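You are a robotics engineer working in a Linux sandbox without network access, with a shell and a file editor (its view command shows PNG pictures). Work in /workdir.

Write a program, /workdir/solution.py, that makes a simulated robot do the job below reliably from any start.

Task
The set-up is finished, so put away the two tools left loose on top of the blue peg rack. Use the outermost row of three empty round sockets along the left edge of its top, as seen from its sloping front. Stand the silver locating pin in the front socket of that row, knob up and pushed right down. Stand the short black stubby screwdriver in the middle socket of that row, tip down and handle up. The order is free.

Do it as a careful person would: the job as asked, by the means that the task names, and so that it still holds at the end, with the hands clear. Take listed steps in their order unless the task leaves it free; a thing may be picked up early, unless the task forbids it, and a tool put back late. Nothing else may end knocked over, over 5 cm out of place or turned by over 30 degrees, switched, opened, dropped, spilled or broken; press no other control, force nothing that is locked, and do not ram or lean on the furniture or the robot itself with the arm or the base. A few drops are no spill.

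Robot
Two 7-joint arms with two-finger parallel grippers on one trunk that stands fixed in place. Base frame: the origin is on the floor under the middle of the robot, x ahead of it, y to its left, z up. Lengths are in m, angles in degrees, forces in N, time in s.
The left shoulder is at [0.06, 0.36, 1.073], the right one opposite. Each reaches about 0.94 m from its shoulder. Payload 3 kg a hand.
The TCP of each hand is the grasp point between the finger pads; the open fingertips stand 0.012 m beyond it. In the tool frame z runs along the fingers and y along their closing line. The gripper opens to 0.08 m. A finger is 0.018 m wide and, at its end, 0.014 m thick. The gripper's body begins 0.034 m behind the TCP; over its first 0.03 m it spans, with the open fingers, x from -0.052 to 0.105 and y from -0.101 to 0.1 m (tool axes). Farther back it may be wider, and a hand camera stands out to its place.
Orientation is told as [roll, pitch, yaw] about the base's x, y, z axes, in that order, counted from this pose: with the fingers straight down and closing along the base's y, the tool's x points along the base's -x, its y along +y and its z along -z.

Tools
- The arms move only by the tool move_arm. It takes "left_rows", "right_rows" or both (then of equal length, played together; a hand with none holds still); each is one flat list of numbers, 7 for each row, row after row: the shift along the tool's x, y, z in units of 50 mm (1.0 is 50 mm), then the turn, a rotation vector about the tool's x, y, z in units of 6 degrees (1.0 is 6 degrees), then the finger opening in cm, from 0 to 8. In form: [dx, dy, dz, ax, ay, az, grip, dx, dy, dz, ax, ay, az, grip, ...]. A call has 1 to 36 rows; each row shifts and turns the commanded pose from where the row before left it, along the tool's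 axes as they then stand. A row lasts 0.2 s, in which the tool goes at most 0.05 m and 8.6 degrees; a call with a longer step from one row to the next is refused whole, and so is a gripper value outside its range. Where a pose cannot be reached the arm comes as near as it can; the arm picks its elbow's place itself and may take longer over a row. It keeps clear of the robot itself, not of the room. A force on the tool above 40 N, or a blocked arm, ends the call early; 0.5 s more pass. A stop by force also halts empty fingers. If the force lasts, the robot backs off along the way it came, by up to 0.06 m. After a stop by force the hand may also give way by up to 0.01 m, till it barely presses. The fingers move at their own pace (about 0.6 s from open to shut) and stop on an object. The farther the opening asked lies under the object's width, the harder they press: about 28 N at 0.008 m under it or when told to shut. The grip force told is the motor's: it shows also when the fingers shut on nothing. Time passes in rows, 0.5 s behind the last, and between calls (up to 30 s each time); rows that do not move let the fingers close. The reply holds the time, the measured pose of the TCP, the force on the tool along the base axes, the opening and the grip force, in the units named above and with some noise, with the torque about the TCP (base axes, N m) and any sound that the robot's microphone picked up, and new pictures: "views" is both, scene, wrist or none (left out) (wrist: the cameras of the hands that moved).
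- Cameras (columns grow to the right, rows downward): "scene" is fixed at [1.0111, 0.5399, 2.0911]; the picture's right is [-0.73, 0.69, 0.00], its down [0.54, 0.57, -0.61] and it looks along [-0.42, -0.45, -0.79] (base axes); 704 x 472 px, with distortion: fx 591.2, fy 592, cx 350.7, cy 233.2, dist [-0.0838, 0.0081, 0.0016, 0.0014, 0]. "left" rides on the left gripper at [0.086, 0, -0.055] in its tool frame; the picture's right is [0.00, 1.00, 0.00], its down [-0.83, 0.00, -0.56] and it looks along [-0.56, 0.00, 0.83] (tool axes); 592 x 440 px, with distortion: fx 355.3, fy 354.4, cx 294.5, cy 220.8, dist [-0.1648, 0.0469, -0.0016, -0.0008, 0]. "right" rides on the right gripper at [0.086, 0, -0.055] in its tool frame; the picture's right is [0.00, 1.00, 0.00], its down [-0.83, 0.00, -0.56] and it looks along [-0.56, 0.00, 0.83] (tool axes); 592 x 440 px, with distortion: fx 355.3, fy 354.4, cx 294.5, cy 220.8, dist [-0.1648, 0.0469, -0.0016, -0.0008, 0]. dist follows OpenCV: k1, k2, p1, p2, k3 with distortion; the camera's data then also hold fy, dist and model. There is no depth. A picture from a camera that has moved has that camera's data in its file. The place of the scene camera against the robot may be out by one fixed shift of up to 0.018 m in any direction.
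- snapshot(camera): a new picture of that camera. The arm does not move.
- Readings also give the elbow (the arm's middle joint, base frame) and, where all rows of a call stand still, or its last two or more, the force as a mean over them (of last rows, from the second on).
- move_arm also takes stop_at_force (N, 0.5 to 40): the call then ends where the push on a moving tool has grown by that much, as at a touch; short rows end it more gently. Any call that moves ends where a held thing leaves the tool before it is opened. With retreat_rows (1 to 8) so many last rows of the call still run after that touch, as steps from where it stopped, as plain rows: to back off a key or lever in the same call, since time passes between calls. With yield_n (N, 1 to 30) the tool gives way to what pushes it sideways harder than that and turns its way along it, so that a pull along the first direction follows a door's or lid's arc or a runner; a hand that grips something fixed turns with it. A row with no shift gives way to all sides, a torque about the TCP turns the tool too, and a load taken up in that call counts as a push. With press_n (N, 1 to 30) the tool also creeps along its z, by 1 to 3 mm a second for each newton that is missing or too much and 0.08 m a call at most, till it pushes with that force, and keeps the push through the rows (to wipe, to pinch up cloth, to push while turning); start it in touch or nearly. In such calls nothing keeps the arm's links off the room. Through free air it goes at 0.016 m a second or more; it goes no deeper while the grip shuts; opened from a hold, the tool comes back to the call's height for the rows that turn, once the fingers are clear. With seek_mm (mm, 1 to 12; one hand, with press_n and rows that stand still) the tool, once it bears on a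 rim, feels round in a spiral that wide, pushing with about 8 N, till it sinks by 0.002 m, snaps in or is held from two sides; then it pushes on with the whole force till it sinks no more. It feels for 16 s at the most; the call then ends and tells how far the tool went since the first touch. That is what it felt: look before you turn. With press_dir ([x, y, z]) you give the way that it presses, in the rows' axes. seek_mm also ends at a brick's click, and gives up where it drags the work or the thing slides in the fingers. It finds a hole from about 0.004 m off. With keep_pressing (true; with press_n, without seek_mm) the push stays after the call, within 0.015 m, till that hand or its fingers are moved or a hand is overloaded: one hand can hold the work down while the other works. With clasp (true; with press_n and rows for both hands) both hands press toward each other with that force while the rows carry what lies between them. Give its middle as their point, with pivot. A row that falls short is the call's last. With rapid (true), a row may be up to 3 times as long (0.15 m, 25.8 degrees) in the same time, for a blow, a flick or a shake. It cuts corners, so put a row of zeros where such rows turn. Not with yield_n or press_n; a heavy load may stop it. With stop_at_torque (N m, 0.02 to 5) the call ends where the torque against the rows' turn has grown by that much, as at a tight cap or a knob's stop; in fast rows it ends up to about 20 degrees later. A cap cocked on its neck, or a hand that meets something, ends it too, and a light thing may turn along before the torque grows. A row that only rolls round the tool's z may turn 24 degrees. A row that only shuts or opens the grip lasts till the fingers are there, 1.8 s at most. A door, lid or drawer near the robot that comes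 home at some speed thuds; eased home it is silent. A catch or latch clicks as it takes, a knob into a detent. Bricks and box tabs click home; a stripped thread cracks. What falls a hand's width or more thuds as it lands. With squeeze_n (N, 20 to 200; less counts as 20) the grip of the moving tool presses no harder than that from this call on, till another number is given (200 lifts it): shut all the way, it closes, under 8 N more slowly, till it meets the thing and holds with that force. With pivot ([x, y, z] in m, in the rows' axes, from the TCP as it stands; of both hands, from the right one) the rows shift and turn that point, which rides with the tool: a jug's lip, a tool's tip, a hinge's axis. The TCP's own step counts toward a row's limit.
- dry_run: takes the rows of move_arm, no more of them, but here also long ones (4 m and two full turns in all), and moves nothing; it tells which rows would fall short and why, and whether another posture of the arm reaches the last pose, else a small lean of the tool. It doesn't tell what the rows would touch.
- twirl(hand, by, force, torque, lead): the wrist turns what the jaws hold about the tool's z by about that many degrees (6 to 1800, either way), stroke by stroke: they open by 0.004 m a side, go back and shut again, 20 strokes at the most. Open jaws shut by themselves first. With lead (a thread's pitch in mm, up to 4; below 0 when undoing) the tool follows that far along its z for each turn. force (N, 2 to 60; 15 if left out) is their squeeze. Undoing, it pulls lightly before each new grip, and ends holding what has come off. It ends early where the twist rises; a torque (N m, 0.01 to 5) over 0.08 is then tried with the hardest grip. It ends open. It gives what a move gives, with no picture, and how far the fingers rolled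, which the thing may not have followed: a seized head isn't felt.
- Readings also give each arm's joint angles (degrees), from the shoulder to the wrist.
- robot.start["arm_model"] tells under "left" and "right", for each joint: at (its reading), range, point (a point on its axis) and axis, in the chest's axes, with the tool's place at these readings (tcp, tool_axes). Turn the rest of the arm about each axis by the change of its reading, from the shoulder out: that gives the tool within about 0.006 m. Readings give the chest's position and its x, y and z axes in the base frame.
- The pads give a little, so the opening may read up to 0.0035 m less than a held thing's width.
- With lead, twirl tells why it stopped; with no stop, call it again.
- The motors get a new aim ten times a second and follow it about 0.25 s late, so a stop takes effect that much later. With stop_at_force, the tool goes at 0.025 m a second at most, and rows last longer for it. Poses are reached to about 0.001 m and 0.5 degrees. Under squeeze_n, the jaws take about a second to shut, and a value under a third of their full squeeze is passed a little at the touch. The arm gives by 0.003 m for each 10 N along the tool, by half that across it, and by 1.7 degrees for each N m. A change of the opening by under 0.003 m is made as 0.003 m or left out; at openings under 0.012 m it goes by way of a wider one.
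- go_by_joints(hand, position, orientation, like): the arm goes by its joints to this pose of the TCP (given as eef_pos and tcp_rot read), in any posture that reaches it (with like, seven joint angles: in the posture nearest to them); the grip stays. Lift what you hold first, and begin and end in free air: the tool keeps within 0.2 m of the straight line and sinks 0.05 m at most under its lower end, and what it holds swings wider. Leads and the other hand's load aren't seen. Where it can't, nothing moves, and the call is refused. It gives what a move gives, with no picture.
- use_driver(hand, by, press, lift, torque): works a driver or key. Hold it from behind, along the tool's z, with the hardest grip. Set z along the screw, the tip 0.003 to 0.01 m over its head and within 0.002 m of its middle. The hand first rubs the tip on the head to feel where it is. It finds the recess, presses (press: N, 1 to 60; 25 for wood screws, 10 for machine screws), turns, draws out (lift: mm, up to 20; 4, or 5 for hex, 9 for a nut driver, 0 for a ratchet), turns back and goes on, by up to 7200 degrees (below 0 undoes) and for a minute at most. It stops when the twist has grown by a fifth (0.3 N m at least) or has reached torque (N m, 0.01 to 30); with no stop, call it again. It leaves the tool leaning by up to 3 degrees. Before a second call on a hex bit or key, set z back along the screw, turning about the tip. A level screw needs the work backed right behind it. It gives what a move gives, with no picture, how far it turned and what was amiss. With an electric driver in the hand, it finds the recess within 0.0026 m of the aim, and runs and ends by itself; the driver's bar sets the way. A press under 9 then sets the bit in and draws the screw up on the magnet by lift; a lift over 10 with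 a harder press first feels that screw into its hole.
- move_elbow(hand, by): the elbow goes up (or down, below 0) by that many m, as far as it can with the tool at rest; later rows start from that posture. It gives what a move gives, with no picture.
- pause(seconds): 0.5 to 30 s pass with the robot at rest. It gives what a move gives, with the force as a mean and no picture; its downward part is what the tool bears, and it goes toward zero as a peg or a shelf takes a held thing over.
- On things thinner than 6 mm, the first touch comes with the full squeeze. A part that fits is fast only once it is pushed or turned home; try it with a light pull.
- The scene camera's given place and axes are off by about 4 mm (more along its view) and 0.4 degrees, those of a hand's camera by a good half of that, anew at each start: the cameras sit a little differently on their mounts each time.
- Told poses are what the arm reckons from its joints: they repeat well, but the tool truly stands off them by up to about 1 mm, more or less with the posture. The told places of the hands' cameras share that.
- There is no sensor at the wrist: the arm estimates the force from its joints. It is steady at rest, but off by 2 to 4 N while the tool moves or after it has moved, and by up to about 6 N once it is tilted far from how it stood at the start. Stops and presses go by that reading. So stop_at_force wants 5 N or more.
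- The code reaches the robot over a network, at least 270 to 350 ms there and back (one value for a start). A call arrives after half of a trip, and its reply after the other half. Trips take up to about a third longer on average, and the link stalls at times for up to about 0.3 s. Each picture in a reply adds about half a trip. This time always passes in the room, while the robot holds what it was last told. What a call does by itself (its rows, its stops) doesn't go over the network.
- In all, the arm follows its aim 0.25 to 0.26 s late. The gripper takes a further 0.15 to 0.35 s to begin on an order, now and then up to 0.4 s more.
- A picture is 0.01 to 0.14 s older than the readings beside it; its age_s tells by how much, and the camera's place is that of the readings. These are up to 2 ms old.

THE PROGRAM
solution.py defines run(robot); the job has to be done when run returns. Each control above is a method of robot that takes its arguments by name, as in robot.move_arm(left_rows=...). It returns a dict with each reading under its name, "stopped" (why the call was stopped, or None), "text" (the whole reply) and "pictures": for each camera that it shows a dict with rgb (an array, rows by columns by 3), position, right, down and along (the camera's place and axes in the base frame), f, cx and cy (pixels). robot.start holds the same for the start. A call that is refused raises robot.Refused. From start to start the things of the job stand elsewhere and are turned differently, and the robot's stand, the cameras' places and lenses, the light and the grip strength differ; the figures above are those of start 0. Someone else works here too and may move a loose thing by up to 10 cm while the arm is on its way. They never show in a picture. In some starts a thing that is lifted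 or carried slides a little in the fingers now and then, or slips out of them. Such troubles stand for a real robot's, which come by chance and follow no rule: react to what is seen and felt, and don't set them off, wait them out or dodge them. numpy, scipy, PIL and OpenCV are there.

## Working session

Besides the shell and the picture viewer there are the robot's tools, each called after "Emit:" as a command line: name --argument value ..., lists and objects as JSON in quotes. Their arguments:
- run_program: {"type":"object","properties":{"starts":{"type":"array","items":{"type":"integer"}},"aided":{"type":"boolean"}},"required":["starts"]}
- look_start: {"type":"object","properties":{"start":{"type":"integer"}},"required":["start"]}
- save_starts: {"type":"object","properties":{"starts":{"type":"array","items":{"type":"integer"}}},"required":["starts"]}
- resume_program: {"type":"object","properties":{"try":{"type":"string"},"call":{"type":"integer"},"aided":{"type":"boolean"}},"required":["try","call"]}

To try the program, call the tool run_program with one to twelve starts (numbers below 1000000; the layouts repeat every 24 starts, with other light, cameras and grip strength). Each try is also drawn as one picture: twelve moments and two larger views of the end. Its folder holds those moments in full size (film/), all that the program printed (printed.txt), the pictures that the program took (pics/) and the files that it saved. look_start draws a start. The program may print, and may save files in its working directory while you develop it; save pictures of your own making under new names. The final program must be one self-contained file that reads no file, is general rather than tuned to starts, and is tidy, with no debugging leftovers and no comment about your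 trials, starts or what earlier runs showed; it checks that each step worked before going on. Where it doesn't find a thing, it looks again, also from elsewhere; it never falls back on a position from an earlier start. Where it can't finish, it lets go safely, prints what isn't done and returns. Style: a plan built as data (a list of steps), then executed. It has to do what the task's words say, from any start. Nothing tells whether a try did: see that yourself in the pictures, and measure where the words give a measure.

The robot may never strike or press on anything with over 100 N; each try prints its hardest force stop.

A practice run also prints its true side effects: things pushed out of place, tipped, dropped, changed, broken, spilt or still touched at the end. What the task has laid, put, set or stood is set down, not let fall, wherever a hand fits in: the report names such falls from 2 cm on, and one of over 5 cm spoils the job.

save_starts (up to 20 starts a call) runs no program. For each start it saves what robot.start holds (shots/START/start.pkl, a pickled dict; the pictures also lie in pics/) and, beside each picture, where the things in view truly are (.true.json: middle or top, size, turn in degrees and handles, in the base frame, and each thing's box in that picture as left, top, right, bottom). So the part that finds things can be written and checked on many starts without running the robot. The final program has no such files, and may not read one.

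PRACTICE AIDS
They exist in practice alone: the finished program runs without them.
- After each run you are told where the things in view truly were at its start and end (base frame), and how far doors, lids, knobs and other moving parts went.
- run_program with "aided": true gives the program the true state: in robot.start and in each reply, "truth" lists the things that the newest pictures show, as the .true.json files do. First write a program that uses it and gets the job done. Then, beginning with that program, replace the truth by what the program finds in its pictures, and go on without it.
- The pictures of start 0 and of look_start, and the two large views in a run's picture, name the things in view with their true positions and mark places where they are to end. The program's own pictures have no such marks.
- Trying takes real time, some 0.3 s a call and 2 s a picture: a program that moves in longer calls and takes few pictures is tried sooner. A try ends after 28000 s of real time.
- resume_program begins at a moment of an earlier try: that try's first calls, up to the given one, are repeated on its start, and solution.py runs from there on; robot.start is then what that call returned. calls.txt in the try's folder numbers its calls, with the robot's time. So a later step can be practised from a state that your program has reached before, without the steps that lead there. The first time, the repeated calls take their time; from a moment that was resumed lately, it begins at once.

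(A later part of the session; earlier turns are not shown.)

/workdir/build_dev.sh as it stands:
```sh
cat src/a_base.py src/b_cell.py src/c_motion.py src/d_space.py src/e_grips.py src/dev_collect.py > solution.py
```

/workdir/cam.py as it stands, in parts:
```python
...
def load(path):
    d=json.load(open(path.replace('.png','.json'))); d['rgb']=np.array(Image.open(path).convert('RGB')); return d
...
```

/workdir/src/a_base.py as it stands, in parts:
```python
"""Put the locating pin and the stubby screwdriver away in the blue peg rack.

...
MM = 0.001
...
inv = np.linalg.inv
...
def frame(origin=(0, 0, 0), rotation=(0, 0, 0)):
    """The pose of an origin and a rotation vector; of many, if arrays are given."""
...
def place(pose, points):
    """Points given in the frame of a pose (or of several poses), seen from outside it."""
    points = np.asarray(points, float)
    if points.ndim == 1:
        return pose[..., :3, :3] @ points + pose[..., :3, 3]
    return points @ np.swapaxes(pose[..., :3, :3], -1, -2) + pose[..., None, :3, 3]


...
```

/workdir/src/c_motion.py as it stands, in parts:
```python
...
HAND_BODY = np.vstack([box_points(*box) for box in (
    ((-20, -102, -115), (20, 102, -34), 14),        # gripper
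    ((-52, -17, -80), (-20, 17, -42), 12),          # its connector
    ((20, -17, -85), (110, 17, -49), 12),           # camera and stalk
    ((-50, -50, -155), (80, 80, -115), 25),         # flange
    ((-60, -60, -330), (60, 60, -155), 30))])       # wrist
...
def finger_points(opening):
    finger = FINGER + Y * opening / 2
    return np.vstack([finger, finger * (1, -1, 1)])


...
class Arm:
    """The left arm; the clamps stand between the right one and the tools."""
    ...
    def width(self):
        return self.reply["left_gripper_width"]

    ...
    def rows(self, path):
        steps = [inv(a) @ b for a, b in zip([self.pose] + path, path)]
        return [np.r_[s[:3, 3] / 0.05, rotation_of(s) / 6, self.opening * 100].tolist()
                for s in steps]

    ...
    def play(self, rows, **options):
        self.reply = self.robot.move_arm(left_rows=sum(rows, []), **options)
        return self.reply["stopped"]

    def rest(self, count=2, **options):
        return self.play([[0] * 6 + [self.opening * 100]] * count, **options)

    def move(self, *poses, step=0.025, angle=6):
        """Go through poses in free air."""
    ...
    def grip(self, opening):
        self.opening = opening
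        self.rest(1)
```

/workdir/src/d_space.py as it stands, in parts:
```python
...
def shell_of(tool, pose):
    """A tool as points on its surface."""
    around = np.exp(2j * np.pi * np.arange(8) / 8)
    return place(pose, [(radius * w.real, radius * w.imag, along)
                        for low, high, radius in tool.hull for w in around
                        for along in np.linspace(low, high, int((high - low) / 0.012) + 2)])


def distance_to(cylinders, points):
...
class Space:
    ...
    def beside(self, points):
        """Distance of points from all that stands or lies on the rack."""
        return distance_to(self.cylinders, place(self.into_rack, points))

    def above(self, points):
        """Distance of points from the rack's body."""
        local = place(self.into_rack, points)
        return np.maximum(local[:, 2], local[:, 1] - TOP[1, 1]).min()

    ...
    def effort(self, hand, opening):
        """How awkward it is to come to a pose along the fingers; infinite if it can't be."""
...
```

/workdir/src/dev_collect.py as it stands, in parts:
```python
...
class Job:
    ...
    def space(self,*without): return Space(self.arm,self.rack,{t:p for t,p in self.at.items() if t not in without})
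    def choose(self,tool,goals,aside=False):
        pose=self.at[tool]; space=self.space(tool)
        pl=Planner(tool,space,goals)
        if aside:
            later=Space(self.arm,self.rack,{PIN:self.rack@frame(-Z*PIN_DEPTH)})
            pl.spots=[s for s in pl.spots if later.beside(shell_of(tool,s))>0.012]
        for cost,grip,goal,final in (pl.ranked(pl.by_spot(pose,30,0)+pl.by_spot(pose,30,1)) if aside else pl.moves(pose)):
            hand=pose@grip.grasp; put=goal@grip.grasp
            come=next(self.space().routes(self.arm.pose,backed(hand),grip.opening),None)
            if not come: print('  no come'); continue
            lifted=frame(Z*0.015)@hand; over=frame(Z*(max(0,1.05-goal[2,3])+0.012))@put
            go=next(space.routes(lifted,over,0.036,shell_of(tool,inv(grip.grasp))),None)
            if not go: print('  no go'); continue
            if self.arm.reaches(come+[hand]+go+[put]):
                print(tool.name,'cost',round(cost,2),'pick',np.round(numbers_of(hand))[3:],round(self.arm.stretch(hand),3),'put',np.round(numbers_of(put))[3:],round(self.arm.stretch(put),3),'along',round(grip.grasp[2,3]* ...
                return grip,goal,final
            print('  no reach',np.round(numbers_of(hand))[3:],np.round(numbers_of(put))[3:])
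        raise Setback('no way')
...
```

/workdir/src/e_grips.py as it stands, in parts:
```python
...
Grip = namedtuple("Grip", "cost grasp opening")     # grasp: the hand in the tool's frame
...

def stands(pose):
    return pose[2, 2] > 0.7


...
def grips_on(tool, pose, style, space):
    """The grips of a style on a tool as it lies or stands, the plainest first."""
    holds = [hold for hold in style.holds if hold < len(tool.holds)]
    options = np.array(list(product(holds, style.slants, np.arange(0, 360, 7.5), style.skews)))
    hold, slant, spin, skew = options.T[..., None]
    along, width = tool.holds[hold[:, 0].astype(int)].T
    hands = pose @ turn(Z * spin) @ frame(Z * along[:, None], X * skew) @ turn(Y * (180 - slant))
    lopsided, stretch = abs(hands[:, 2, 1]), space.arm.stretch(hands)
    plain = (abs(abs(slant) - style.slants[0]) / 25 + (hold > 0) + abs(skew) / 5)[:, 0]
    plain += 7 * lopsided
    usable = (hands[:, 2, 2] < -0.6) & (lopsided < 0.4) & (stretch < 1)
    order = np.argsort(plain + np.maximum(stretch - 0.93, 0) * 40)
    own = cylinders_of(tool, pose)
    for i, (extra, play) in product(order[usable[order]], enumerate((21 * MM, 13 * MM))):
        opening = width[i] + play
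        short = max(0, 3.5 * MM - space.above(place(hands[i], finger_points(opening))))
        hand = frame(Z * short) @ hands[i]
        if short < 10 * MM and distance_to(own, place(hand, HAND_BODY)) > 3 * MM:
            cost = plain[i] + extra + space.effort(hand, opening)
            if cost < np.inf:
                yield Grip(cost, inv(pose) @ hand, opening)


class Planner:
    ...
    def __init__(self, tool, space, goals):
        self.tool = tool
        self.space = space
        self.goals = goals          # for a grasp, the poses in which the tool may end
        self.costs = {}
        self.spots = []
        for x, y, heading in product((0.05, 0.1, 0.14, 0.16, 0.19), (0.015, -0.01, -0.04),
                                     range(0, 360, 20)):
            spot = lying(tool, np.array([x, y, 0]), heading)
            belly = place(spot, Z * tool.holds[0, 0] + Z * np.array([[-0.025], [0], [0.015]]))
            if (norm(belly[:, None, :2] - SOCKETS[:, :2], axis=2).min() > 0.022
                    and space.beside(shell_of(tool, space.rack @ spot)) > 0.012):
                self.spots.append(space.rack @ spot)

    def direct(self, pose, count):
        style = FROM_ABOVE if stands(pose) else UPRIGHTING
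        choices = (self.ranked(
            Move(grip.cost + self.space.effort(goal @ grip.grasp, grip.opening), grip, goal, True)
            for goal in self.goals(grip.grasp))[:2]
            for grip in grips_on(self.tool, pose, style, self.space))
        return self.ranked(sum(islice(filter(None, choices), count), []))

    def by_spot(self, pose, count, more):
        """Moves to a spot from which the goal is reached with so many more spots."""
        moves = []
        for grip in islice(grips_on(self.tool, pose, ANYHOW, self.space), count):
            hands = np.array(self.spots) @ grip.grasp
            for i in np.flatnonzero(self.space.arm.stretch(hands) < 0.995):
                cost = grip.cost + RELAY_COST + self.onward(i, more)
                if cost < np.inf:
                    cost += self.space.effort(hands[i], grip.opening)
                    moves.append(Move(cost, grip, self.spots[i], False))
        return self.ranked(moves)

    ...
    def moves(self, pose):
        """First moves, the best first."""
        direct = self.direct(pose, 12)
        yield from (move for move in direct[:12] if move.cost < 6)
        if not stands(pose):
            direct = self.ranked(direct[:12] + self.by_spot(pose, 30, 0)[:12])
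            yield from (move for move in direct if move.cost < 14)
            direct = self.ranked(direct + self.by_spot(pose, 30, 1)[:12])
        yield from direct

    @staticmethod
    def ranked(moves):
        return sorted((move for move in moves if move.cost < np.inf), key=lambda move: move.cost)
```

```bash
cd /workdir && python3 - <<'E'
s=open('/workdir/src/e_grips.py').read()
s=s.replace('''    for i, (extra, play) in product(order[usable[order]], enumerate((21 * MM, 13 * MM))):
        opening = width[i] + play
        short = max(0, 3.5 * MM - space.above(place(hands[i], finger_points(opening))))
        hand = frame(Z * short) @ hands[i]
        if short < 10 * MM and distance_to(own, place(hand, HAND_BODY)) > 3 * MM:
            cost = plain[i] + extra + space.effort(hand, opening)
            if cost < np.inf:
                yield Grip(cost, inv(pose) @ hand, opening)
''','''    for i in order[usable[order]]:
        grips = []
        for extra, opening in enumerate(width[i] + np.array([21, 13]) * MM):
            short = max(0, 3.5 * MM - space.above(place(hands[i], finger_points(opening))))
            hand = frame(Z * short) @ hands[i]
            if short < 10 * MM and distance_to(own, place(hand, HAND_BODY)) > 3 * MM:
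                cost = plain[i] + extra + space.effort(hand, opening)
                grips.append(Grip(cost, inv(pose) @ hand, opening))
        yield from ranked(grips)[:1]
''')
s=s.replace('''    @staticmethod
    def ranked(moves):
        return sorted((move for move in moves if move.cost < np.inf), key=lambda move: move.cost)
''','').replace("self.ranked","ranked").rstrip()+"\n"
s=s.replace('''def stands(pose):''','''def ranked(options):
    return sorted((each for each in options if each.cost < np.inf), key=lambda each: each.cost)


def stands(pose):''')
s=s.replace('''product((0.05, 0.1, 0.14, 0.16, 0.19), (0.015, -0.01, -0.04),
                                     range(0, 360, 20))''','''product((0.045, 0.07, 0.1, 0.125, 0.15), (0.022, -0.005, -0.035),
                                     range(0, 360, 20))''')
s=s.replace("self.by_spot(pose, 30, 0)","self.by_spot(pose, 40, 0)").replace("self.by_spot(pose, 30, 1)","self.by_spot(pose, 40, 1)")
s=s.replace("self.spots.append(space.rack @ spot)\n","self.spots.append(space.rack @ spot)\n        self.spots = np.array(self.spots)\n").replace("np.array(self.spots) @ grip","self.spots @ grip")
open('/workdir/src/e_grips.py','w').write(s)
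s=open('/workdir/src/dev_collect.py').read()
s=s.replace("pl.ranked","ranked").replace("pl.spots=[s for s in pl.spots if later.beside(shell_of(tool,s))>0.012]","pl.spots=np.array([s for s in pl.spots if later.beside(shell_of(tool,s))>0.012])")
open('/workdir/src/dev_collect.py','w').write(s)
E
sh build_dev.sh; export OMP_NUM_THREADS=1; (timeout 560 python3 fake.py 5 17 18  2 1 7 13 > f1.txt 2>&1 &  timeout 560 python3 fake.py 20 21 23  11 12 15 6 > f2.txt 2>&1; wait); cat f1.txt f2.txt | grep -v 'pin cost' | uniq -c | cut -c5- | sed 's/screwdriver/sd/; s/\. / /g; s/  */ /g'
```

```text
 1 == 5
 1 [0.701 0.1 ] [ 0.07 -0.002] [ 0.155 -0.017] -77
 1 sd cost 18.41 pick [-27 -14 -78.] 0.984 put [ -29 8 -121.] 0.965 along 75 jaws 56 at [70 22.] -120
 1 sd cost 7.8 pick [ 10 -14 -118.] 0.917 put [ -12 -12 -198.] 0.959 along 75 jaws 56 at [125 22.] 160
 1 sd cost 0.99 pick [ -14 -38 -200.] 0.848 put [-35 -23 -61.] 0.846 along 74 jaws 56 at [86 -8.] -150
 1 t 10.0
 1 == 17
 1 [0.651 0.2 ] [0.032 0.009] [ 0.2 -0.035] -66
 1 sd cost 8.02 pick [-13 -6 -66.] 0.969 put [14 -3 80.] 0.883 along 22 jaws 27 at [70 22.] 80
 1 sd cost 0.49 pick [-40 7 80.] 0.864 put [-35 -23 -61.] 0.755 along 74 jaws 56 at [86 -8.] -150
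 1 t 2.7
 1 == 18
 1 [0.701 0.2 ] [ 0.046 -0.042] [ 0.163 -0.028] -74
 1 sd cost 14.9 pick [-26 -15 -75.] 0.967 put [ -29 8 -121.] 0.951 along 75 jaws 56 at [70 22.] -120
 1 sd cost 6.38 pick [ 14 -8 -120.] 0.907 put [-15 3 80.] 0.933 along 74 jaws 56 at [70 22.] 80
 1 sd cost 1.21 pick [-41 2 76.] 0.906 put [-35 -23 -61.] 0.817 along 75 jaws 56 at [86 -8.] -150
 1 t 14.3
 1 == 2
 1 [0.701 0.2 ] [0.024 0.028] [0.177 0.003] 22
 1 sd cost 10.63 pick [ 5 -13 -158.] 0.958 put [ 14 -3 -100.] 0.946 along 22 jaws 27 at [70 22.] 80
 1 sd cost 1.21 pick [-41 2 76.] 0.906 put [-35 -23 -61.] 0.818 along 75 jaws 56 at [86 -8.] -150
 1 t 1.6
 1 == 1
 1 [0.651 0.1 ] [0.04 0.009] [0.161 0.005] 39
 1 sd cost 7.74 pick [ 3 -16 -141.] 0.955 put [ 9 -14 -120.] 0.854 along 75 jaws 56 at [70 22.] 60
 1 sd cost 1.75 pick [-38 16 56.] 0.918 put [-35 -23 -61.] 0.774 along 75 jaws 56 at [86 -8.] -150
 1 t 2.3
 1 == 7
 1 [0.651 0.1 ] [ 0.031 -0.01 ] [0.163 0.028] 69
 1 sd cost 8.54 pick [ -6 -14 -113.] 0.945 put [ 2 -15 -82.] 0.937 along 75 jaws 48 at [150 22.] 100
 1 sd cost 1.49 pick [-40 -7 100.] 0.913 put [-35 -23 -61.] 0.78 along 74 jaws 56 at [86 -8.] -150
 1 t 2.9
 1 == 13
 1 [0.651 0.15 ] [0.043 0.028] [0.172 0.01 ] 74
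 1 sd cost 8.01 pick [ -5 -14 -108.] 0.944 put [ 2 -15 -82.] 0.916 along 75 jaws 48 at [150 22.] 100
 1 sd cost 1.49 pick [-40 -7 100.] 0.906 put [-35 -23 -61.] 0.765 along 74 jaws 56 at [86 -8.] -150
 1 t 3.5
 1 == 20
 1 [0.701 0.2 ] [0.054 0.025] [ 0.176 -0.011] -34
 1 sd cost 9.52 pick [ -8 -12 -34.] 0.947 put [14 -3 80.] 0.945 along 22 jaws 27 at [70 22.] 80
 1 sd cost 1.21 pick [-41 2 76.] 0.906 put [-35 -23 -61.] 0.818 along 75 jaws 56 at [86 -8.] -150
 1 t 1.9
 1 == 21
 1 [0.651 0.05 ] [ 0.075 -0.045] [ 0.181 -0.01 ] -60
 1 sd cost 11.77 pick [-12 -7 -60.] 0.978 put [14 -3 80.] 0.968 along 31 jaws 27 at [70 22.] 80
 1 sd cost 0.49 pick [-40 7 80.] 0.883 put [-35 -23 -61.] 0.8 along 74 jaws 56 at [86 -8.] -150
 1 t 1.6
 1 == 23
 1 [0.701 0.15 ] [0.097 0.034] [ 0.167 -0.03 ] -80
 1 sd cost 17.02 pick [-28 -12 -81.] 0.996 put [ -29 8 -121.] 0.956 along 75 jaws 56 at [70 22.] -120
 1 sd cost 7.22 pick [ 10 -14 -118.] 0.893 put [ -12 -12 -198.] 0.943 along 75 jaws 56 at [125 22.] 160
 1 sd cost 0.99 pick [ -14 -38 -200.] 0.831 put [-35 -23 -61.] 0.831 along 74 jaws 56 at [86 -8.] -150
 1 t 12.7
 1 == 11
 1 [0.651 0.15 ] [ 0.024 -0.028] [ 0.202 -0.065] -52
 1 sd cost 14.35 pick [ -0 -22 -32.] 0.982 put [ -22 -1 -120.] 0.959 along 75 jaws 56 at [150 22.] -140
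 1 sd cost 0.24 pick [ 26 -31 -140.] 0.872 put [-35 -23 -61.] 0.765 along 74 jaws 56 at [86 -8.] -150
 1 t 16.1
 1 == 12
 1 [0.601 0.2 ] [ 0.106 -0.042] [ 0.223 -0.008] -81
 1 sd cost 6.59 pick [ 2 -7 -80.] 0.977 put [ 3 7 61.] 0.848 along 75 jaws 56 at [70 22.] 60
 1 sd cost 0.24 pick [-35 20 60.] 0.868 put [-35 -23 -61.] 0.688 along 74 jaws 56 at [86 -8.] -150
 1 t 4.0
 1 == 15
 1 [0.651 0.15 ] [0.068 0.01 ] [ 0.151 -0.029] -103
 1 sd cost 6.36 pick [ -3 -15 -101.] 0.933 put [ -11 -10 -138.] 0.924 along 75 jaws 48 at [150 22.] -140
 1 sd cost 0.24 pick [ 26 -31 -140.] 0.872 put [-35 -23 -61.] 0.765 along 74 jaws 56 at [86 -8.] -150
 1 t 2.7
 1 == 6
 1 [0.601 0.2 ] [0.063 0.022] [ 0.226 -0.06 ] 81
 1 sd cost 3.83 pick [-41 1 77.] 0.984 put [-35 -23 -61.] 0.684 along 75 jaws 56 at [86 -8.] -150
 1 t 0.5
```

Emit:
run_program --starts '[0,2,5,9,19,14]' --aided true

```text
start 0: the program ran to its end; ended at 186 s after 75 calls; force stops 0; side effects: none; picture: runs/024_start0/film.png
truly, at the start (base frame, m): aluminium locating pin middle [0.764, 0.046, 1.084], turned -17.0 degrees; front end socket top [0.601, 0.15, 1.024], turned -90.0 degrees; stubby screwdriver middle [0.74, 0.105, 1.066], turned 0.0 degrees; centre end socket top [0.701, 0.15, 1.024], turned -90.0 degrees; black tube clamp screw middle [0.459, -0.066, 1.33], turned to 0.0 degrees (shut -540.0, open 4680.0); black tube clamp screw middle [0.474, -0.145, 1.334], turned to 0.0 degrees (shut -360.0, open 4860.0); black tube clamp screw middle [0.467, -0.255, 1.331], turned to 0.0 degrees (shut -630.0, open 4590.0); black tube clamp head middle [0.467, -0.073, 1.194], turned to -0.0 degrees (shut -166.0, open 174.0); black tube clamp head middle [0.478, -0.148, 1.197],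 turned to -0.0 degrees (shut -169.0, open 171.0); black tube clamp pad middle [0.47, -0.075, 1.154], slid to 0.0 (shut -0.007, open 0.053); black tube clamp pad middle [0.48, -0.149, 1.158], slid to 0.0 (shut -0.005, open 0.054); black tube clamp head middle [0.472, -0.254, 1.196], turned to 0.0 degrees (shut -170.0, open 170.0); black tube clamp screw middle [0.468, -0.341, 1.329], turned to 0.0 degrees (shut -810.0, open 4410.0); black tube clamp arm middle [0.594, -0.051, 1.201], slid to 0.0 (shut -0.083, open 0.087); black tube clamp arm middle [0.607, -0.15, 1.201], slid to 0.0 (shut -0.073, open 0.097); black tube clamp pad middle [0.474, -0.254, 1.155], slid to 0.0 (shut -0.008, open 0.052)
truly, at the end (base frame, m): aluminium locating pin middle [0.601, 0.151, 1.061], turned -18.0 degrees; front end socket top [0.601, 0.15, 1.024], turned -90.0 degrees; stubby screwdriver middle [0.67, 0.138, 1.064], turned 32.0 degrees; centre end socket top [0.701, 0.15, 1.024], turned -90.0 degrees; black tube clamp screw middle [0.459, -0.066, 1.33], turned to 0.0 degrees (shut -540.0, open 4680.0); black tube clamp screw middle [0.474, -0.145, 1.334], turned to 0.0 degrees (shut -360.0, open 4860.0); locking bolt head middle [0.701, 0.05, 1.097], turned to -0.0 degrees (shut 0.0, open 360.0); locking bolt head middle [0.601, 0.05, 1.097], turned to -0.0 degrees (shut 0.0, open 360.0); locking bolt middle [0.701, 0.05, 1.051], turned -60.0 degrees; locking bolt middle [0.601, 0.05, 1.051], turned -60.0 degrees; black tube clamp screw middle [0.467, -0.255, 1.331], turned to 0.0 degrees (shut -630.0, open 4590.0); black tube clamp head middle [0.467, -0.073, 1.194], turned to -0.0 degrees (shut -166.0, open 174.0); black tube clamp head middle [0.478, -0.148, 1.197],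 turned to -0.0 degrees (shut -169.0, open 171.0); locking bolt head middle [0.701, -0.05, 1.097], turned to -0.0 degrees (shut 0.0, open 360.0); black tube clamp pad middle [0.47, -0.075, 1.154], slid to 0.0 (shut -0.007, open 0.053); black tube clamp pad middle [0.48, -0.149, 1.158], slid to 0.0 (shut -0.005, open 0.054)
truly, parts that move: black tube clamp screw turns from -540 (shut) to 4680 (open) degrees: 0 at the start, 0 to 0 on the way, 0 at the end; black tube clamp screw turns from -360 (shut) to 4860 (open) degrees: 0 at the start, 0 to 0 on the way, 0 at the end; black tube clamp screw turns from -630 (shut) to 4590 (open) degrees: 0 at the start, 0 to 0 on the way, 0 at the end; black tube clamp head turns from -166 (shut) to 174 (open) degrees: -0 at the start, -0 to -0 on the way, -0 at the end; black tube clamp head turns from -169 (shut) to 171 (open) degrees: -0 at the start, -0 to -0 on the way, -0 at the end; black tube clamp pad slides from -7 (shut) to 53 (open) mm: 0 at the start, 0 to 0 on the way, 0 at the end; black tube clamp pad slides from -5 (shut) to 54 (open) mm: 0 at the start, 0 to 0 on the way, 0 at the end; black tube clamp head turns from -170 (shut) to 170 (open) degrees: 0 at the start, 0 to 0 on the way, 0 at the end
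pin cost 1.96 pick [-19. -15. -52.] 0.903 put [-19. -15. -52.] 0.645 along 60 jaws 54 at [0. 0.] 0
 width 0.0327 28.0
 off [0. 1. 0.] 1
 pin 21.5 [ 0.   1.  -0.5] 2
screwdriver cost 4.84 pick [   0.  -16. -180.] 0.892 put [  10.  -12. -140.] 0.913 along 22 jaws 27 at [150.  22.] -140
 width 0.0053 28.0
 touch True [ 0.9  0.8 -0.3]
screwdriver cost 0.24 pick [  26.  -31. -140.] 0.807 put [-35. -23. -61.] 0.699 along 74 jaws 56 at [86. -8.] -150
 width 0.0357 27.4
 sd [-31. -12.  14.] 78 32.0

start 2: the program ran to its end; ended at 88 s after 32 calls; force stops 0; side effects: none; picture: runs/024_start2/film.png
truly, at the start (base frame, m): aluminium locating pin middle [0.725, 0.228, 1.084], turned -7.0 degrees; front end socket top [0.701, 0.2, 1.024], turned -90.0 degrees; stubby screwdriver middle [0.854, 0.193, 1.066], turned -158.0 degrees; centre end socket top [0.801, 0.2, 1.024], turned -90.0 degrees; black tube clamp screw middle [0.574, -0.095, 1.334], turned to 0.0 degrees (shut -360.0, open 4860.0); black tube clamp screw middle [0.559, -0.016, 1.33], turned to 0.0 degrees (shut -540.0, open 4680.0); black tube clamp screw middle [0.567, -0.205, 1.331], turned to 0.0 degrees (shut -630.0, open 4590.0); black tube clamp head middle [0.578, -0.098, 1.197], turned to -0.0 degrees (shut -169.0, open 171.0); black tube clamp head middle [0.567, -0.023, 1.194], turned to -0.0 degrees (shut -166.0, open 174.0); black tube clamp screw middle [0.568, -0.292, 1.329], turned to 0.0 degrees (shut -810.0, open 4410.0); black tube clamp head middle [0.572, -0.204, 1.196], turned to 0.0 degrees (shut -170.0, open 170.0); black tube clamp pad middle [0.58, -0.099, 1.158], slid to 0.0 (shut -0.005, open 0.054); black tube clamp pad middle [0.57, -0.025,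 1.154], slid to 0.0 (shut -0.007, open 0.053); black tube clamp pad middle [0.574, -0.204, 1.155], slid to 0.0 (shut -0.008, open 0.052); black tube clamp head middle [0.572, -0.297, 1.196], turned to -0.0 degrees (shut -168.0, open 172.0); black tube clamp arm middle [0.707, -0.1, 1.201], slid to 0.0 (shut -0.073, open 0.097)
truly, at the end (base frame, m): aluminium locating pin middle [0.702, 0.199, 1.06], turned -2.0 degrees; front end socket top [0.701, 0.2, 1.024], turned -90.0 degrees; stubby screwdriver middle [0.854, 0.193, 1.066], turned -158.0 degrees; centre end socket top [0.801, 0.2, 1.024], turned -90.0 degrees; locking bolt head middle [0.701, 0.1, 1.097], turned to -0.0 degrees (shut 0.0, open 360.0); black tube clamp screw middle [0.574, -0.095, 1.334], turned to 0.0 degrees (shut -360.0, open 4860.0); locking bolt middle [0.701, 0.1, 1.051], turned -60.0 degrees; black tube clamp screw middle [0.559, -0.016, 1.33], turned to 0.0 degrees (shut -540.0, open 4680.0); locking bolt head middle [0.801, 0.1, 1.097], turned to -0.0 degrees (shut 0.0, open 360.0); black tube clamp screw middle [0.567, -0.205, 1.331], turned to 0.0 degrees (shut -630.0, open 4590.0); locking bolt middle [0.801, 0.1, 1.051], turned -60.0 degrees; slotted bar stop middle [0.596, 0.2, 0.932], turned -179.0 degrees; black tube clamp head middle [0.578, -0.098, 1.197], turned to -0.0 degrees (shut -169.0, open 171.0); black tube clamp middle [0.696, -0.001, 1.124], turned -80.0 degrees; slotted bar stop middle [0.573, 0.2, 0.94], turned -180.0 degrees; black tube clamp head middle [0.567, -0.023, 1.194], turned to -0.0 degrees (shut -166.0, open 174.0)
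truly, parts that move: black tube clamp screw turns from -360 (shut) to 4860 (open) degrees: 0 at the start, 0 to 0 on the way, 0 at the end; black tube clamp screw turns from -540 (shut) to 4680 (open) degrees: 0 at the start, 0 to 0 on the way, 0 at the end; black tube clamp screw turns from -630 (shut) to 4590 (open) degrees: 0 at the start, 0 to 0 on the way, 0 at the end; black tube clamp head turns from -169 (shut) to 171 (open) degrees: -0 at the start, -0 to -0 on the way, -0 at the end; black tube clamp head turns from -166 (shut) to 174 (open) degrees: -0 at the start, -0 to -0 on the way, -0 at the end; black tube clamp screw turns from -810 (shut) to 4410 (open) degrees: 0 at the start, 0 to 0 on the way, 0 at the end; black tube clamp head turns from -170 (shut) to 170 (open) degrees: 0 at the start, 0 to 0 on the way, 0 at the end; black tube clamp pad slides from -5 (shut) to 54 (open) mm: 0 at the start, 0 to 0 on the way, 0 at the end
pin cost 0.0 pick [  -0.    0. -120.] 0.884 put [  -0.    0. -120.] 0.85 along 39 jaws 54 at [0. 0.] 0
 width 0.0319 36.1
 off [0. 0. 0.] 1
SETBACK the hand has not got where it was sent

start 5: the program ran to its end; ended at 73 s after 30 calls; force stops 0; side effects: none; picture: runs/024_start5/film.png
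truly, at the start (base frame, m): aluminium locating pin middle [0.771, 0.098, 1.084], turned -111.0 degrees; front end socket top [0.701, 0.1, 1.024], turned -90.0 degrees; stubby screwdriver middle [0.85, 0.108, 1.066], turned 103.0 degrees; centre end socket top [0.801, 0.1, 1.024], turned -90.0 degrees; black tube clamp screw middle [0.559, -0.116, 1.33], turned to 0.0 degrees (shut -540.0, open 4680.0); black tube clamp screw middle [0.574, -0.195, 1.334], turned to 0.0 degrees (shut -360.0, open 4860.0); black tube clamp head middle [0.567, -0.123, 1.194], turned to -0.0 degrees (shut -166.0, open 174.0); black tube clamp screw middle [0.567, -0.305, 1.331], turned to 0.0 degrees (shut -630.0, open 4590.0); black tube clamp head middle [0.578, -0.198, 1.197], turned to -0.0 degrees (shut -169.0, open 171.0); black tube clamp pad middle [0.57, -0.125, 1.154], slid to 0.0 (shut -0.007, open 0.053); black tube clamp pad middle [0.58, -0.199, 1.158], slid to 0.0 (shut -0.005, open 0.054); black tube clamp head middle [0.572, -0.304, 1.196], turned to 0.0 degrees (shut -170.0, open 170.0); black tube clamp arm middle [0.694, -0.101, 1.201], slid to 0.0 (shut -0.083, open 0.087); black tube clamp screw middle [0.568, -0.391, 1.329], turned to 0.0 degrees (shut -810.0, open 4410.0); black tube clamp arm middle [0.707, -0.2, 1.201], slid to 0.0 (shut -0.073, open 0.097); black tube clamp pad middle [0.574, -0.304, 1.155], slid to 0.0 (shut -0.008, open 0.052)
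truly, at the end (base frame, m): aluminium locating pin middle [0.701, 0.1, 1.06], turned -111.0 degrees; front end socket top [0.701, 0.1, 1.024], turned -90.0 degrees; stubby screwdriver middle [0.85, 0.108, 1.066], turned 103.0 degrees; centre end socket top [0.801, 0.1, 1.024], turned -90.0 degrees; black tube clamp screw middle [0.559, -0.116, 1.33], turned to 0.0 degrees (shut -540.0, open 4680.0); locking bolt head middle [0.701, 0.0, 1.097], turned to -0.0 degrees (shut 0.0, open 360.0); locking bolt middle [0.701, 0.0, 1.051], turned -60.0 degrees; black tube clamp screw middle [0.574, -0.195, 1.334], turned to 0.0 degrees (shut -360.0, open 4860.0); locking bolt head middle [0.801, 0.0, 1.097], turned to -0.0 degrees (shut 0.0, open 360.0); locking bolt middle [0.801, 0.0, 1.051], turned -60.0 degrees; black tube clamp middle [0.696, -0.101, 1.124], turned -80.0 degrees; black tube clamp head middle [0.567, -0.123, 1.194], turned to -0.0 degrees (shut -166.0, open 174.0); slotted bar stop middle [0.596, 0.1, 0.932], turned -179.0 degrees; slotted bar stop middle [0.573, 0.1, 0.94], turned -180.0 degrees; black tube clamp screw middle [0.567, -0.305, 1.331], turned to 0.0 degrees (shut -630.0, open 4590.0); black tube clamp arm middle [0.694, -0.101, 1.201], slid to 0.0 (shut -0.083, open 0.087)
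truly, parts that move: black tube clamp screw turns from -540 (shut) to 4680 (open) degrees: 0 at the start, 0 to 0 on the way, 0 at the end; black tube clamp screw turns from -360 (shut) to 4860 (open) degrees: 0 at the start, 0 to 0 on the way, 0 at the end; black tube clamp head turns from -166 (shut) to 174 (open) degrees: -0 at the start, -0 to -0 on the way, -0 at the end; black tube clamp screw turns from -630 (shut) to 4590 (open) degrees: 0 at the start, 0 to 0 on the way, 0 at the end; black tube clamp head turns from -169 (shut) to 171 (open) degrees: -0 at the start, -0 to -0 on the way, -0 at the end; black tube clamp pad slides from -7 (shut) to 53 (open) mm: 0 at the start, 0 to 0 on the way, 0 at the end; black tube clamp pad slides from -5 (shut) to 54 (open) mm: 0 at the start, 0 to 0 on the way, 0 at the end; black tube clamp head turns from -170 (shut) to 170 (open) degrees: 0 at the start, 0 to 0 on the way, 0 at the end
pin cost 2.06 pick [ -5. -11. -22.] 0.933 put [ -5. -11. -22.] 0.835 along 60 jaws 54 at [0. 0.] 0
 width 0.0331 38.8
 off [ 1. -1.  0.] 1
SETBACK the hand has not got where it was sent

start 9: the program crashed; ended at 17 s after 7 calls; force stops 0; side effects: none; picture: runs/024_start9/film.png
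truly, at the start (base frame, m): aluminium locating pin middle [0.811, 0.051, 1.084], turned -122.0 degrees; front end socket top [0.651, 0.15, 1.024], turned -90.0 degrees; stubby screwdriver middle [0.813, 0.164, 1.066], turned -37.0 degrees; centre end socket top [0.751, 0.15, 1.024], turned -90.0 degrees; black tube clamp screw middle [0.509, -0.066, 1.33], turned to 0.0 degrees (shut -540.0, open 4680.0); black tube clamp screw middle [0.524, -0.145, 1.334], turned to 0.0 degrees (shut -360.0, open 4860.0); black tube clamp screw middle [0.517, -0.255, 1.331], turned to 0.0 degrees (shut -630.0, open 4590.0); black tube clamp head middle [0.517, -0.073, 1.194], turned to -0.0 degrees (shut -166.0, open 174.0); black tube clamp head middle [0.528, -0.148, 1.197], turned to -0.0 degrees (shut -169.0, open 171.0); black tube clamp screw middle [0.518, -0.341, 1.329], turned to 0.0 degrees (shut -810.0, open 4410.0); black tube clamp pad middle [0.52, -0.075, 1.154], slid to 0.0 (shut -0.007, open 0.053); black tube clamp pad middle [0.53, -0.149, 1.158], slid to 0.0 (shut -0.005, open 0.054); black tube clamp head middle [0.522, -0.254, 1.196], turned to 0.0 degrees (shut -170.0, open 170.0); black tube clamp pad middle [0.524, -0.254, 1.155], slid to 0.0 (shut -0.008, open 0.052); black tube clamp arm middle [0.644, -0.051, 1.201], slid to 0.0 (shut -0.083, open 0.087); black tube clamp arm middle [0.657, -0.15, 1.201], slid to 0.0 (shut -0.073, open 0.097)
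truly, at the end (base frame, m): aluminium locating pin middle [0.811, 0.051, 1.084], turned -122.0 degrees; front end socket top [0.651, 0.15, 1.024], turned -90.0 degrees; stubby screwdriver middle [0.813, 0.164, 1.066], turned -37.0 degrees; centre end socket top [0.751, 0.15, 1.024], turned -90.0 degrees; black tube clamp screw middle [0.509, -0.066, 1.33], turned to 0.0 degrees (shut -540.0, open 4680.0); black tube clamp screw middle [0.524, -0.145, 1.334], turned to 0.0 degrees (shut -360.0, open 4860.0); locking bolt head middle [0.651, 0.05, 1.097], turned to -0.0 degrees (shut 0.0, open 360.0); black tube clamp screw middle [0.517, -0.255, 1.331], turned to 0.0 degrees (shut -630.0, open 4590.0); locking bolt middle [0.651, 0.05, 1.051], turned -60.0 degrees; locking bolt head middle [0.751, 0.05, 1.097], turned to -0.0 degrees (shut 0.0, open 360.0); black tube clamp head middle [0.517, -0.073, 1.194], turned to -0.0 degrees (shut -166.0, open 174.0); locking bolt middle [0.751, 0.05, 1.051], turned -60.0 degrees; black tube clamp head middle [0.528, -0.148, 1.197], turned to -0.0 degrees (shut -169.0, open 171.0); black tube clamp arm middle [0.644, -0.051, 1.201], slid to 0.0 (shut -0.083, open 0.087); black tube clamp middle [0.646, -0.051, 1.124], turned -80.0 degrees; black tube clamp screw middle [0.518, -0.341, 1.329], turned to 0.0 degrees (shut -810.0, open 4410.0)
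truly, parts that move: black tube clamp screw turns from -540 (shut) to 4680 (open) degrees: 0 at the start, 0 to 0 on the way, 0 at the end; black tube clamp screw turns from -360 (shut) to 4860 (open) degrees: 0 at the start, 0 to 0 on the way, 0 at the end; black tube clamp screw turns from -630 (shut) to 4590 (open) degrees: 0 at the start, 0 to 0 on the way, 0 at the end; black tube clamp head turns from -166 (shut) to 174 (open) degrees: -0 at the start, -0 to -0 on the way, -0 at the end; black tube clamp head turns from -169 (shut) to 171 (open) degrees: -0 at the start, -0 to -0 on the way, -0 at the end; black tube clamp screw turns from -810 (shut) to 4410 (open) degrees: 0 at the start, 0 to 0 on the way, 0 at the end; black tube clamp pad slides from -7 (shut) to 53 (open) mm: 0 at the start, 0 to 0 on the way, 0 at the end; black tube clamp pad slides from -5 (shut) to 54 (open) mm: 0 at the start, 0 to 0 on the way, 0 at the end
Traceback (most recent call last):
  File "solution.py", line 514, in run
    j.travel(eye(j.rack,cam,at)); j.look('survey%d'%i,'both')
    ~~~~~~~~^^^^^^^^^^^^^^^^^^^^
  File "solution.py", line 454, in travel
    self.arm.move(*route); return
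    ~~~~~~~~~~~~~^^^^^^^^
  File "solution.py", line 195, in move
    stopped = self.play(self.rows(part + part[-1:] * 2))
  File "solution.py", line 184, in play
    self.reply = self.robot.move_arm(left_rows=sum(rows, []), **options)
                 ~~~~~~~~~~~~~~~~~~~^^^^^^^^^^^^^^^^^^^^^^^^^^^^^^^^^^^^
Refused: row 1 steps farther than a row can; nothing moved

start 19: the program ran to its end; ended at 91 s after 68 calls; force stops 0; side effects: none; picture: runs/024_start19/film.png
truly, at the start (base frame, m): aluminium locating pin middle [0.686, 0.128, 1.084], turned -110.0 degrees; front end socket top [0.651, 0.1, 1.024], turned -90.0 degrees; stubby screwdriver middle [0.706, 0.061, 1.066], turned -8.0 degrees; centre end socket top [0.751, 0.1, 1.024], turned -90.0 degrees; black tube clamp screw middle [0.509, -0.116, 1.33], turned to 0.0 degrees (shut -540.0, open 4680.0); black tube clamp screw middle [0.524, -0.195, 1.334], turned to 0.0 degrees (shut -360.0, open 4860.0); black tube clamp screw middle [0.517, -0.305, 1.331], turned to 0.0 degrees (shut -630.0, open 4590.0); black tube clamp head middle [0.517, -0.123, 1.194], turned to -0.0 degrees (shut -166.0, open 174.0); black tube clamp head middle [0.528, -0.198, 1.197], turned to -0.0 degrees (shut -169.0, open 171.0); black tube clamp pad middle [0.53, -0.199, 1.158], slid to 0.0 (shut -0.005, open 0.054); black tube clamp pad middle [0.52, -0.125, 1.154], slid to 0.0 (shut -0.007, open 0.053); black tube clamp head middle [0.522, -0.304, 1.196], turned to 0.0 degrees (shut -170.0, open 170.0); black tube clamp screw middle [0.518, -0.391, 1.329], turned to 0.0 degrees (shut -810.0, open 4410.0); black tube clamp arm middle [0.644, -0.101, 1.201], slid to 0.0 (shut -0.083, open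 0.087); black tube clamp arm middle [0.657, -0.2, 1.201], slid to 0.0 (shut -0.073, open 0.097); black tube clamp pad middle [0.524, -0.304, 1.155], slid to 0.0 (shut -0.008, open 0.052)
truly, at the end (base frame, m): aluminium locating pin middle [0.651, 0.1, 1.06], turned -50.0 degrees; front end socket top [0.651, 0.1, 1.024], turned -90.0 degrees; stubby screwdriver middle [0.706, 0.061, 1.066], turned -8.0 degrees; centre end socket top [0.751, 0.1, 1.024], turned -90.0 degrees; black tube clamp screw middle [0.509, -0.116, 1.33], turned to 0.0 degrees (shut -540.0, open 4680.0); black tube clamp screw middle [0.524, -0.195, 1.334], turned to 0.0 degrees (shut -360.0, open 4860.0); locking bolt head middle [0.651, 0.0, 1.097], turned to -0.0 degrees (shut 0.0, open 360.0); locking bolt middle [0.651, 0.0, 1.051], turned -60.0 degrees; locking bolt head middle [0.751, 0.0, 1.097], turned to -0.0 degrees (shut 0.0, open 360.0); locking bolt middle [0.751, 0.0, 1.051], turned -60.0 degrees; black tube clamp screw middle [0.517, -0.305, 1.331], turned to 0.0 degrees (shut -630.0, open 4590.0); black tube clamp head middle [0.517, -0.123, 1.194], turned to -0.0 degrees (shut -166.0, open 174.0); black tube clamp head middle [0.528, -0.198, 1.197], turned to -0.0 degrees (shut -169.0, open 171.0); slotted bar stop middle [0.546, 0.1, 0.932], turned -179.0 degrees; black tube clamp middle [0.646, -0.101, 1.124], turned -80.0 degrees; slotted bar stop middle [0.523, 0.1, 0.94], turned -180.0 degrees
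truly, parts that move: black tube clamp screw turns from -540 (shut) to 4680 (open) degrees: 0 at the start, 0 to 0 on the way, 0 at the end; black tube clamp screw turns from -360 (shut) to 4860 (open) degrees: 0 at the start, 0 to 0 on the way, 0 at the end; black tube clamp screw turns from -630 (shut) to 4590 (open) degrees: 0 at the start, 0 to 0 on the way, 0 at the end; black tube clamp head turns from -166 (shut) to 174 (open) degrees: -0 at the start, -0 to -0 on the way, -0 at the end; black tube clamp head turns from -169 (shut) to 171 (open) degrees: -0 at the start, -0 to -0 on the way, -0 at the end; black tube clamp pad slides from -5 (shut) to 54 (open) mm: 0 at the start, 0 to 0 on the way, 0 at the end; black tube clamp pad slides from -7 (shut) to 53 (open) mm: 0 at the start, 0 to 0 on the way, 0 at the end; black tube clamp head turns from -170 (shut) to 170 (open) degrees: 0 at the start, 0 to 0 on the way, 0 at the end
pin cost 0.0 pick [  -0.    0. -120.] 0.87 put [ -0.  -0. -60.] 0.83 along 39 jaws 54 at [0. 0.] 0
 width 0.0316 34.6
 off [0. 0. 0.] 0
SETBACK the hand has not got where it was sent

start 14: the program ran to its end; ended at 92 s after 36 calls; force stops 1, the hardest at 57 N; side effects: pin is still touched; picture: runs/024_start14/film.png
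truly, at the start (base frame, m): aluminium locating pin middle [0.704, 0.181, 1.084], turned -168.0 degrees; front end socket top [0.601, 0.15, 1.024], turned -90.0 degrees; stubby screwdriver middle [0.761, 0.069, 1.066], turned 87.0 degrees; centre end socket top [0.701, 0.15, 1.024], turned -90.0 degrees; black tube clamp screw middle [0.459, -0.066, 1.33], turned to 0.0 degrees (shut -540.0, open 4680.0); black tube clamp screw middle [0.474, -0.145, 1.334], turned to 0.0 degrees (shut -360.0, open 4860.0); black tube clamp head middle [0.467, -0.073, 1.194], turned to -0.0 degrees (shut -166.0, open 174.0); black tube clamp head middle [0.478, -0.148, 1.197], turned to -0.0 degrees (shut -169.0, open 171.0); black tube clamp pad middle [0.47, -0.075, 1.154], slid to 0.0 (shut -0.007, open 0.053); black tube clamp pad middle [0.48, -0.149, 1.158], slid to 0.0 (shut -0.005, open 0.054); black tube clamp screw middle [0.467, -0.255, 1.331], turned to 0.0 degrees (shut -630.0, open 4590.0); black tube clamp head middle [0.472, -0.254, 1.196], turned to 0.0 degrees (shut -170.0, open 170.0); black tube clamp pad middle [0.474, -0.254, 1.155], slid to 0.0 (shut -0.008, open 0.052); black tube clamp arm middle [0.594, -0.051, 1.201], slid to 0.0 (shut -0.083, open 0.087); black tube clamp screw middle [0.468, -0.341, 1.329], turned to 0.0 degrees (shut -810.0, open 4410.0); black tube clamp arm middle [0.607, -0.15, 1.201], slid to 0.0 (shut -0.073, open 0.097)
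truly, at the end (base frame, m): aluminium locating pin middle [0.603, 0.149, 1.061], turned -171.0 degrees; front end socket top [0.601, 0.15, 1.024], turned -90.0 degrees; stubby screwdriver middle [0.761, 0.069, 1.066], turned 87.0 degrees; centre end socket top [0.701, 0.15, 1.024], turned -90.0 degrees; locking bolt head middle [0.601, 0.05, 1.097], turned to -0.0 degrees (shut 0.0, open 360.0); locking bolt middle [0.601, 0.05, 1.051], turned -60.0 degrees; black tube clamp screw middle [0.459, -0.066, 1.33], turned to 0.0 degrees (shut -540.0, open 4680.0); locking bolt head middle [0.701, 0.05, 1.097], turned to -0.0 degrees (shut 0.0, open 360.0); locking bolt middle [0.701, 0.05, 1.051], turned -60.0 degrees; black tube clamp screw middle [0.474, -0.145, 1.334], turned to 0.0 degrees (shut -360.0, open 4860.0); black tube clamp head middle [0.467, -0.073, 1.194], turned to -0.0 degrees (shut -166.0, open 174.0); slotted bar stop middle [0.496, 0.15, 0.932], turned -179.0 degrees; black tube clamp middle [0.596, -0.051, 1.124], turned -80.0 degrees; black tube clamp head middle [0.478, -0.148, 1.197], turned to -0.0 degrees (shut -169.0, open 171.0); slotted bar stop middle [0.473, 0.15, 0.94], turned -180.0 degrees; black tube clamp pad middle [0.47, -0.075, 1.154], slid to 0.0 (shut -0.007, open 0.053)
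truly, parts that move: black tube clamp screw turns from -540 (shut) to 4680 (open) degrees: 0 at the start, 0 to 0 on the way, 0 at the end; black tube clamp screw turns from -360 (shut) to 4860 (open) degrees: 0 at the start, 0 to 0 on the way, 0 at the end; black tube clamp head turns from -166 (shut) to 174 (open) degrees: -0 at the start, -0 to -0 on the way, -0 at the end; black tube clamp head turns from -169 (shut) to 171 (open) degrees: -0 at the start, -0 to -0 on the way, -0 at the end; black tube clamp pad slides from -7 (shut) to 53 (open) mm: 0 at the start, 0 to 0 on the way, 0 at the end; black tube clamp pad slides from -5 (shut) to 54 (open) mm: 0 at the start, 0 to 0 on the way, 0 at the end; black tube clamp screw turns from -630 (shut) to 4590 (open) degrees: 0 at the start, 0 to 0 on the way, 0 at the end; black tube clamp head turns from -170 (shut) to 170 (open) degrees: 0 at the start, 0 to 0 on the way, 0 at the end
pin cost 0.0 pick [  -0.    0. -120.] 0.871 put [  -0.    0. -120.] 0.745 along 39 jaws 54 at [0. 0.] 0
 width 0.0322 25.9
 off [0. 0. 0.] 0
 pin 19.5 [ 1.   0.  -1.5] 0
screwdriver cost 6.52 pick [  0.  -7. -92.] 0.933 put [ 1.  7. 81.] 0.874 along 22 jaws 27 at [70. 22.] 80
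SETBACK stopped in row 4 (left hand): the force on the tool passed its limit at 57 N (the readings are from after the stop); the commanded pose is now the measured one
```

```bash
cd /workdir && ls runs/024_start2; tail -n 12 runs/024_start2/calls.txt | cut -c1-200; cat > lg.py <<'E'
import pickle,sys,numpy as np
for tag,r in pickle.load(open(sys.argv[1]+'/log.pkl','rb')): print(tag,r['time_s'],r['left_eef_pos'],r['left_tcp_rot'],r['left_joint angles'],r['left_ft_force'],r['left_gripper_width'])
E
python3 lg.py runs/024_start2 | tail -n 6; python3 lg.py runs/024_start14 | tail -n 6;  tail -n 12 runs/024_start14/calls.txt | cut -c1-200; python3 lg.py runs/024_start9; tail -n 7 runs/024_start9/calls.txt | cut -c1-200
```

```text
calls.txt
film
film.png
log.pkl
pics
printed.txt
solution.py
21 52.9 s move_arm
22 54.7 s move_arm
23 55.9 s move_arm
24 60.2 s move_arm
25 61.4 s move_arm
26 74.5 s move_arm
27 78.3 s move_arm
28 80.9 s move_arm
29 83.2 s move_arm
30 84.4 s move_arm
31 86.5 s move_arm
32 87.7 s move_arm
pin_held 49.3 [0.7252, 0.2283, 1.1041] [-0.5, 0.0, -120.2] [146.9, -37.8, -117.3, 80.3, -33.5, 82.2, -91.0] [-0.4, 0.7, -2.2] 0.0319
pin_over 52.9 [0.7009, 0.1999, 1.1008] [0.1, -0.1, -120.1] [145.1, -34.2, -115.5, 86.9, -31.0, 78.5, -88.2] [-1.0, 1.3, -1.6] 0.0317
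pin_near 55.9 [0.7008, 0.1996, 1.0929] [0.1, -0.1, -120.1] [144.9, -34.6, -115.5, 87.8, -31.5, 77.6, -87.9] [0.9, 0.2, -0.1] 0.0317
pin_touch 61.4 [0.7011, 0.1998, 1.0873] [0.1, -0.1, -120.1] [144.8, -34.9, -115.6, 88.4, -31.8, 77.0, -87.6] [-0.3, 0.5, 1.8] 0.0317
pin_open 84.4 [0.7014, 0.1996, 1.0654] [-0.2, 0.4, -120.1] [143.8, -37.6, -114.0, 90.1, -35.5, 75.8, -85.6] [0.8, 1.1, 1.9] 0.0535
setback 87.7 [0.7026, 0.199, 1.1041] [-0.5, 0.0, -120.1] [144.6, -37.0, -112.5, 85.0, -34.3, 81.3, -86.7] [1.1, 0.7, -0.7] 0.0535
pin_over 53.5 [0.6012, 0.1491, 1.1006] [0.2, 0.2, -119.7] [126.1, -35.0, -89.9, 106.6, -36.3, 76.4, -73.8] [0.3, 1.0, -0.3] 0.0322
pin_near 56.5 [0.6011, 0.1492, 1.0926] [0.2, 0.2, -119.7] [126.3, -35.2, -90.5, 107.3, -36.8, 75.5, -73.5] [-1.0, 0.8, 0.4] 0.0322
pin_touch 62.9 [0.6012, 0.1492, 1.0854] [0.2, 0.2, -119.7] [126.5, -35.4, -91.1, 108.0, -37.2, 74.6, -73.3] [-0.8, 1.2, 0.7] 0.0322
pin_open 80.0 [0.6014, 0.1495, 1.063] [0.7, -0.4, -119.5] [126.7, -36.3, -92.7, 110.4, -38.3, 71.2, -72.5] [-1.3, -0.9, 1.8] 0.054
pin_away 83.5 [0.6016, 0.151, 1.1047] [0.8, -0.4, -119.5] [125.1, -34.8, -89.2, 106.7, -35.7, 76.0, -74.1] [-0.6, -0.3, -3.5] 0.054
setback 91.3 [0.6067, 0.1502, 1.106] [-0.8, -0.1, -116.4] [128.2, -33.8, -92.2, 104.1, -34.5, 77.8, -72.0] [-1.8, 1.7, -0.2] 0.0317
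25 62.9 s move_arm
26 70.4 s move_arm
27 74.2 s move_arm
28 76.9 s move_arm
29 78.7 s move_arm
30 80.0 s move_arm
31 82.2 s move_arm
32 83.5 s move_arm
33 87.7 s dry_run
34 88.0 s dry_run
35 89.8 s move_arm
36 91.3 s move_arm
start 0.0 [0.54, 0.3261, 1.3216] [0.0, 0.0, 0.0] [0.4, -10.7, 3.1, 93.5, 0.6, 97.2, 3.5] [0.0, 0.0, 0.0] 0.0799
survey0 11.6 [0.5906, 0.1702, 1.2038] [-0.1, 75.2, 161.5] [5.5, -11.3, 13.7, 148.5, -0.3, -32.7, -177.0] [0.6, -2.4, 0.3] 0.0799
1 0.2 s dry_run
2 8.2 s move_arm
3 10.4 s move_arm
4 11.6 s move_arm
5 12.3 s dry_run
6 16.1 s move_arm
```

```bash
cd /workdir && cat > exp.py <<'E'
def run(robot):
    a=Arm.__new__(Arm); a.robot=robot; a.reply=robot.start; a.opening=0
    def show(t):
        r=a.reply; x=[l[:200] for l in r['text'].split('\n') if not l.startswith(('left_','right_','chest','time_s','truth','left joints allow'))]
        print(t,r['left_eef_pos'][2],r['left_ft_force'][2],x)
    show('s')
    a.rest(12,press_n=30); show('press')
    a.rest(3); show('rest')
    for i in range(4):
        a.play(a.rows([frame(Z*0.002)@a.pose])+[[0]*7]); show('+2')
    a.grip(0.054); show('open')
    for i in range(3):
        p=frame(Z*0.010)@a.pose; a.play(a.rows([p,p])); show('+10')
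E
cat src/a_base.py src/b_cell.py src/c_motion.py exp.py > solution.py
```

```text
(no output)
```

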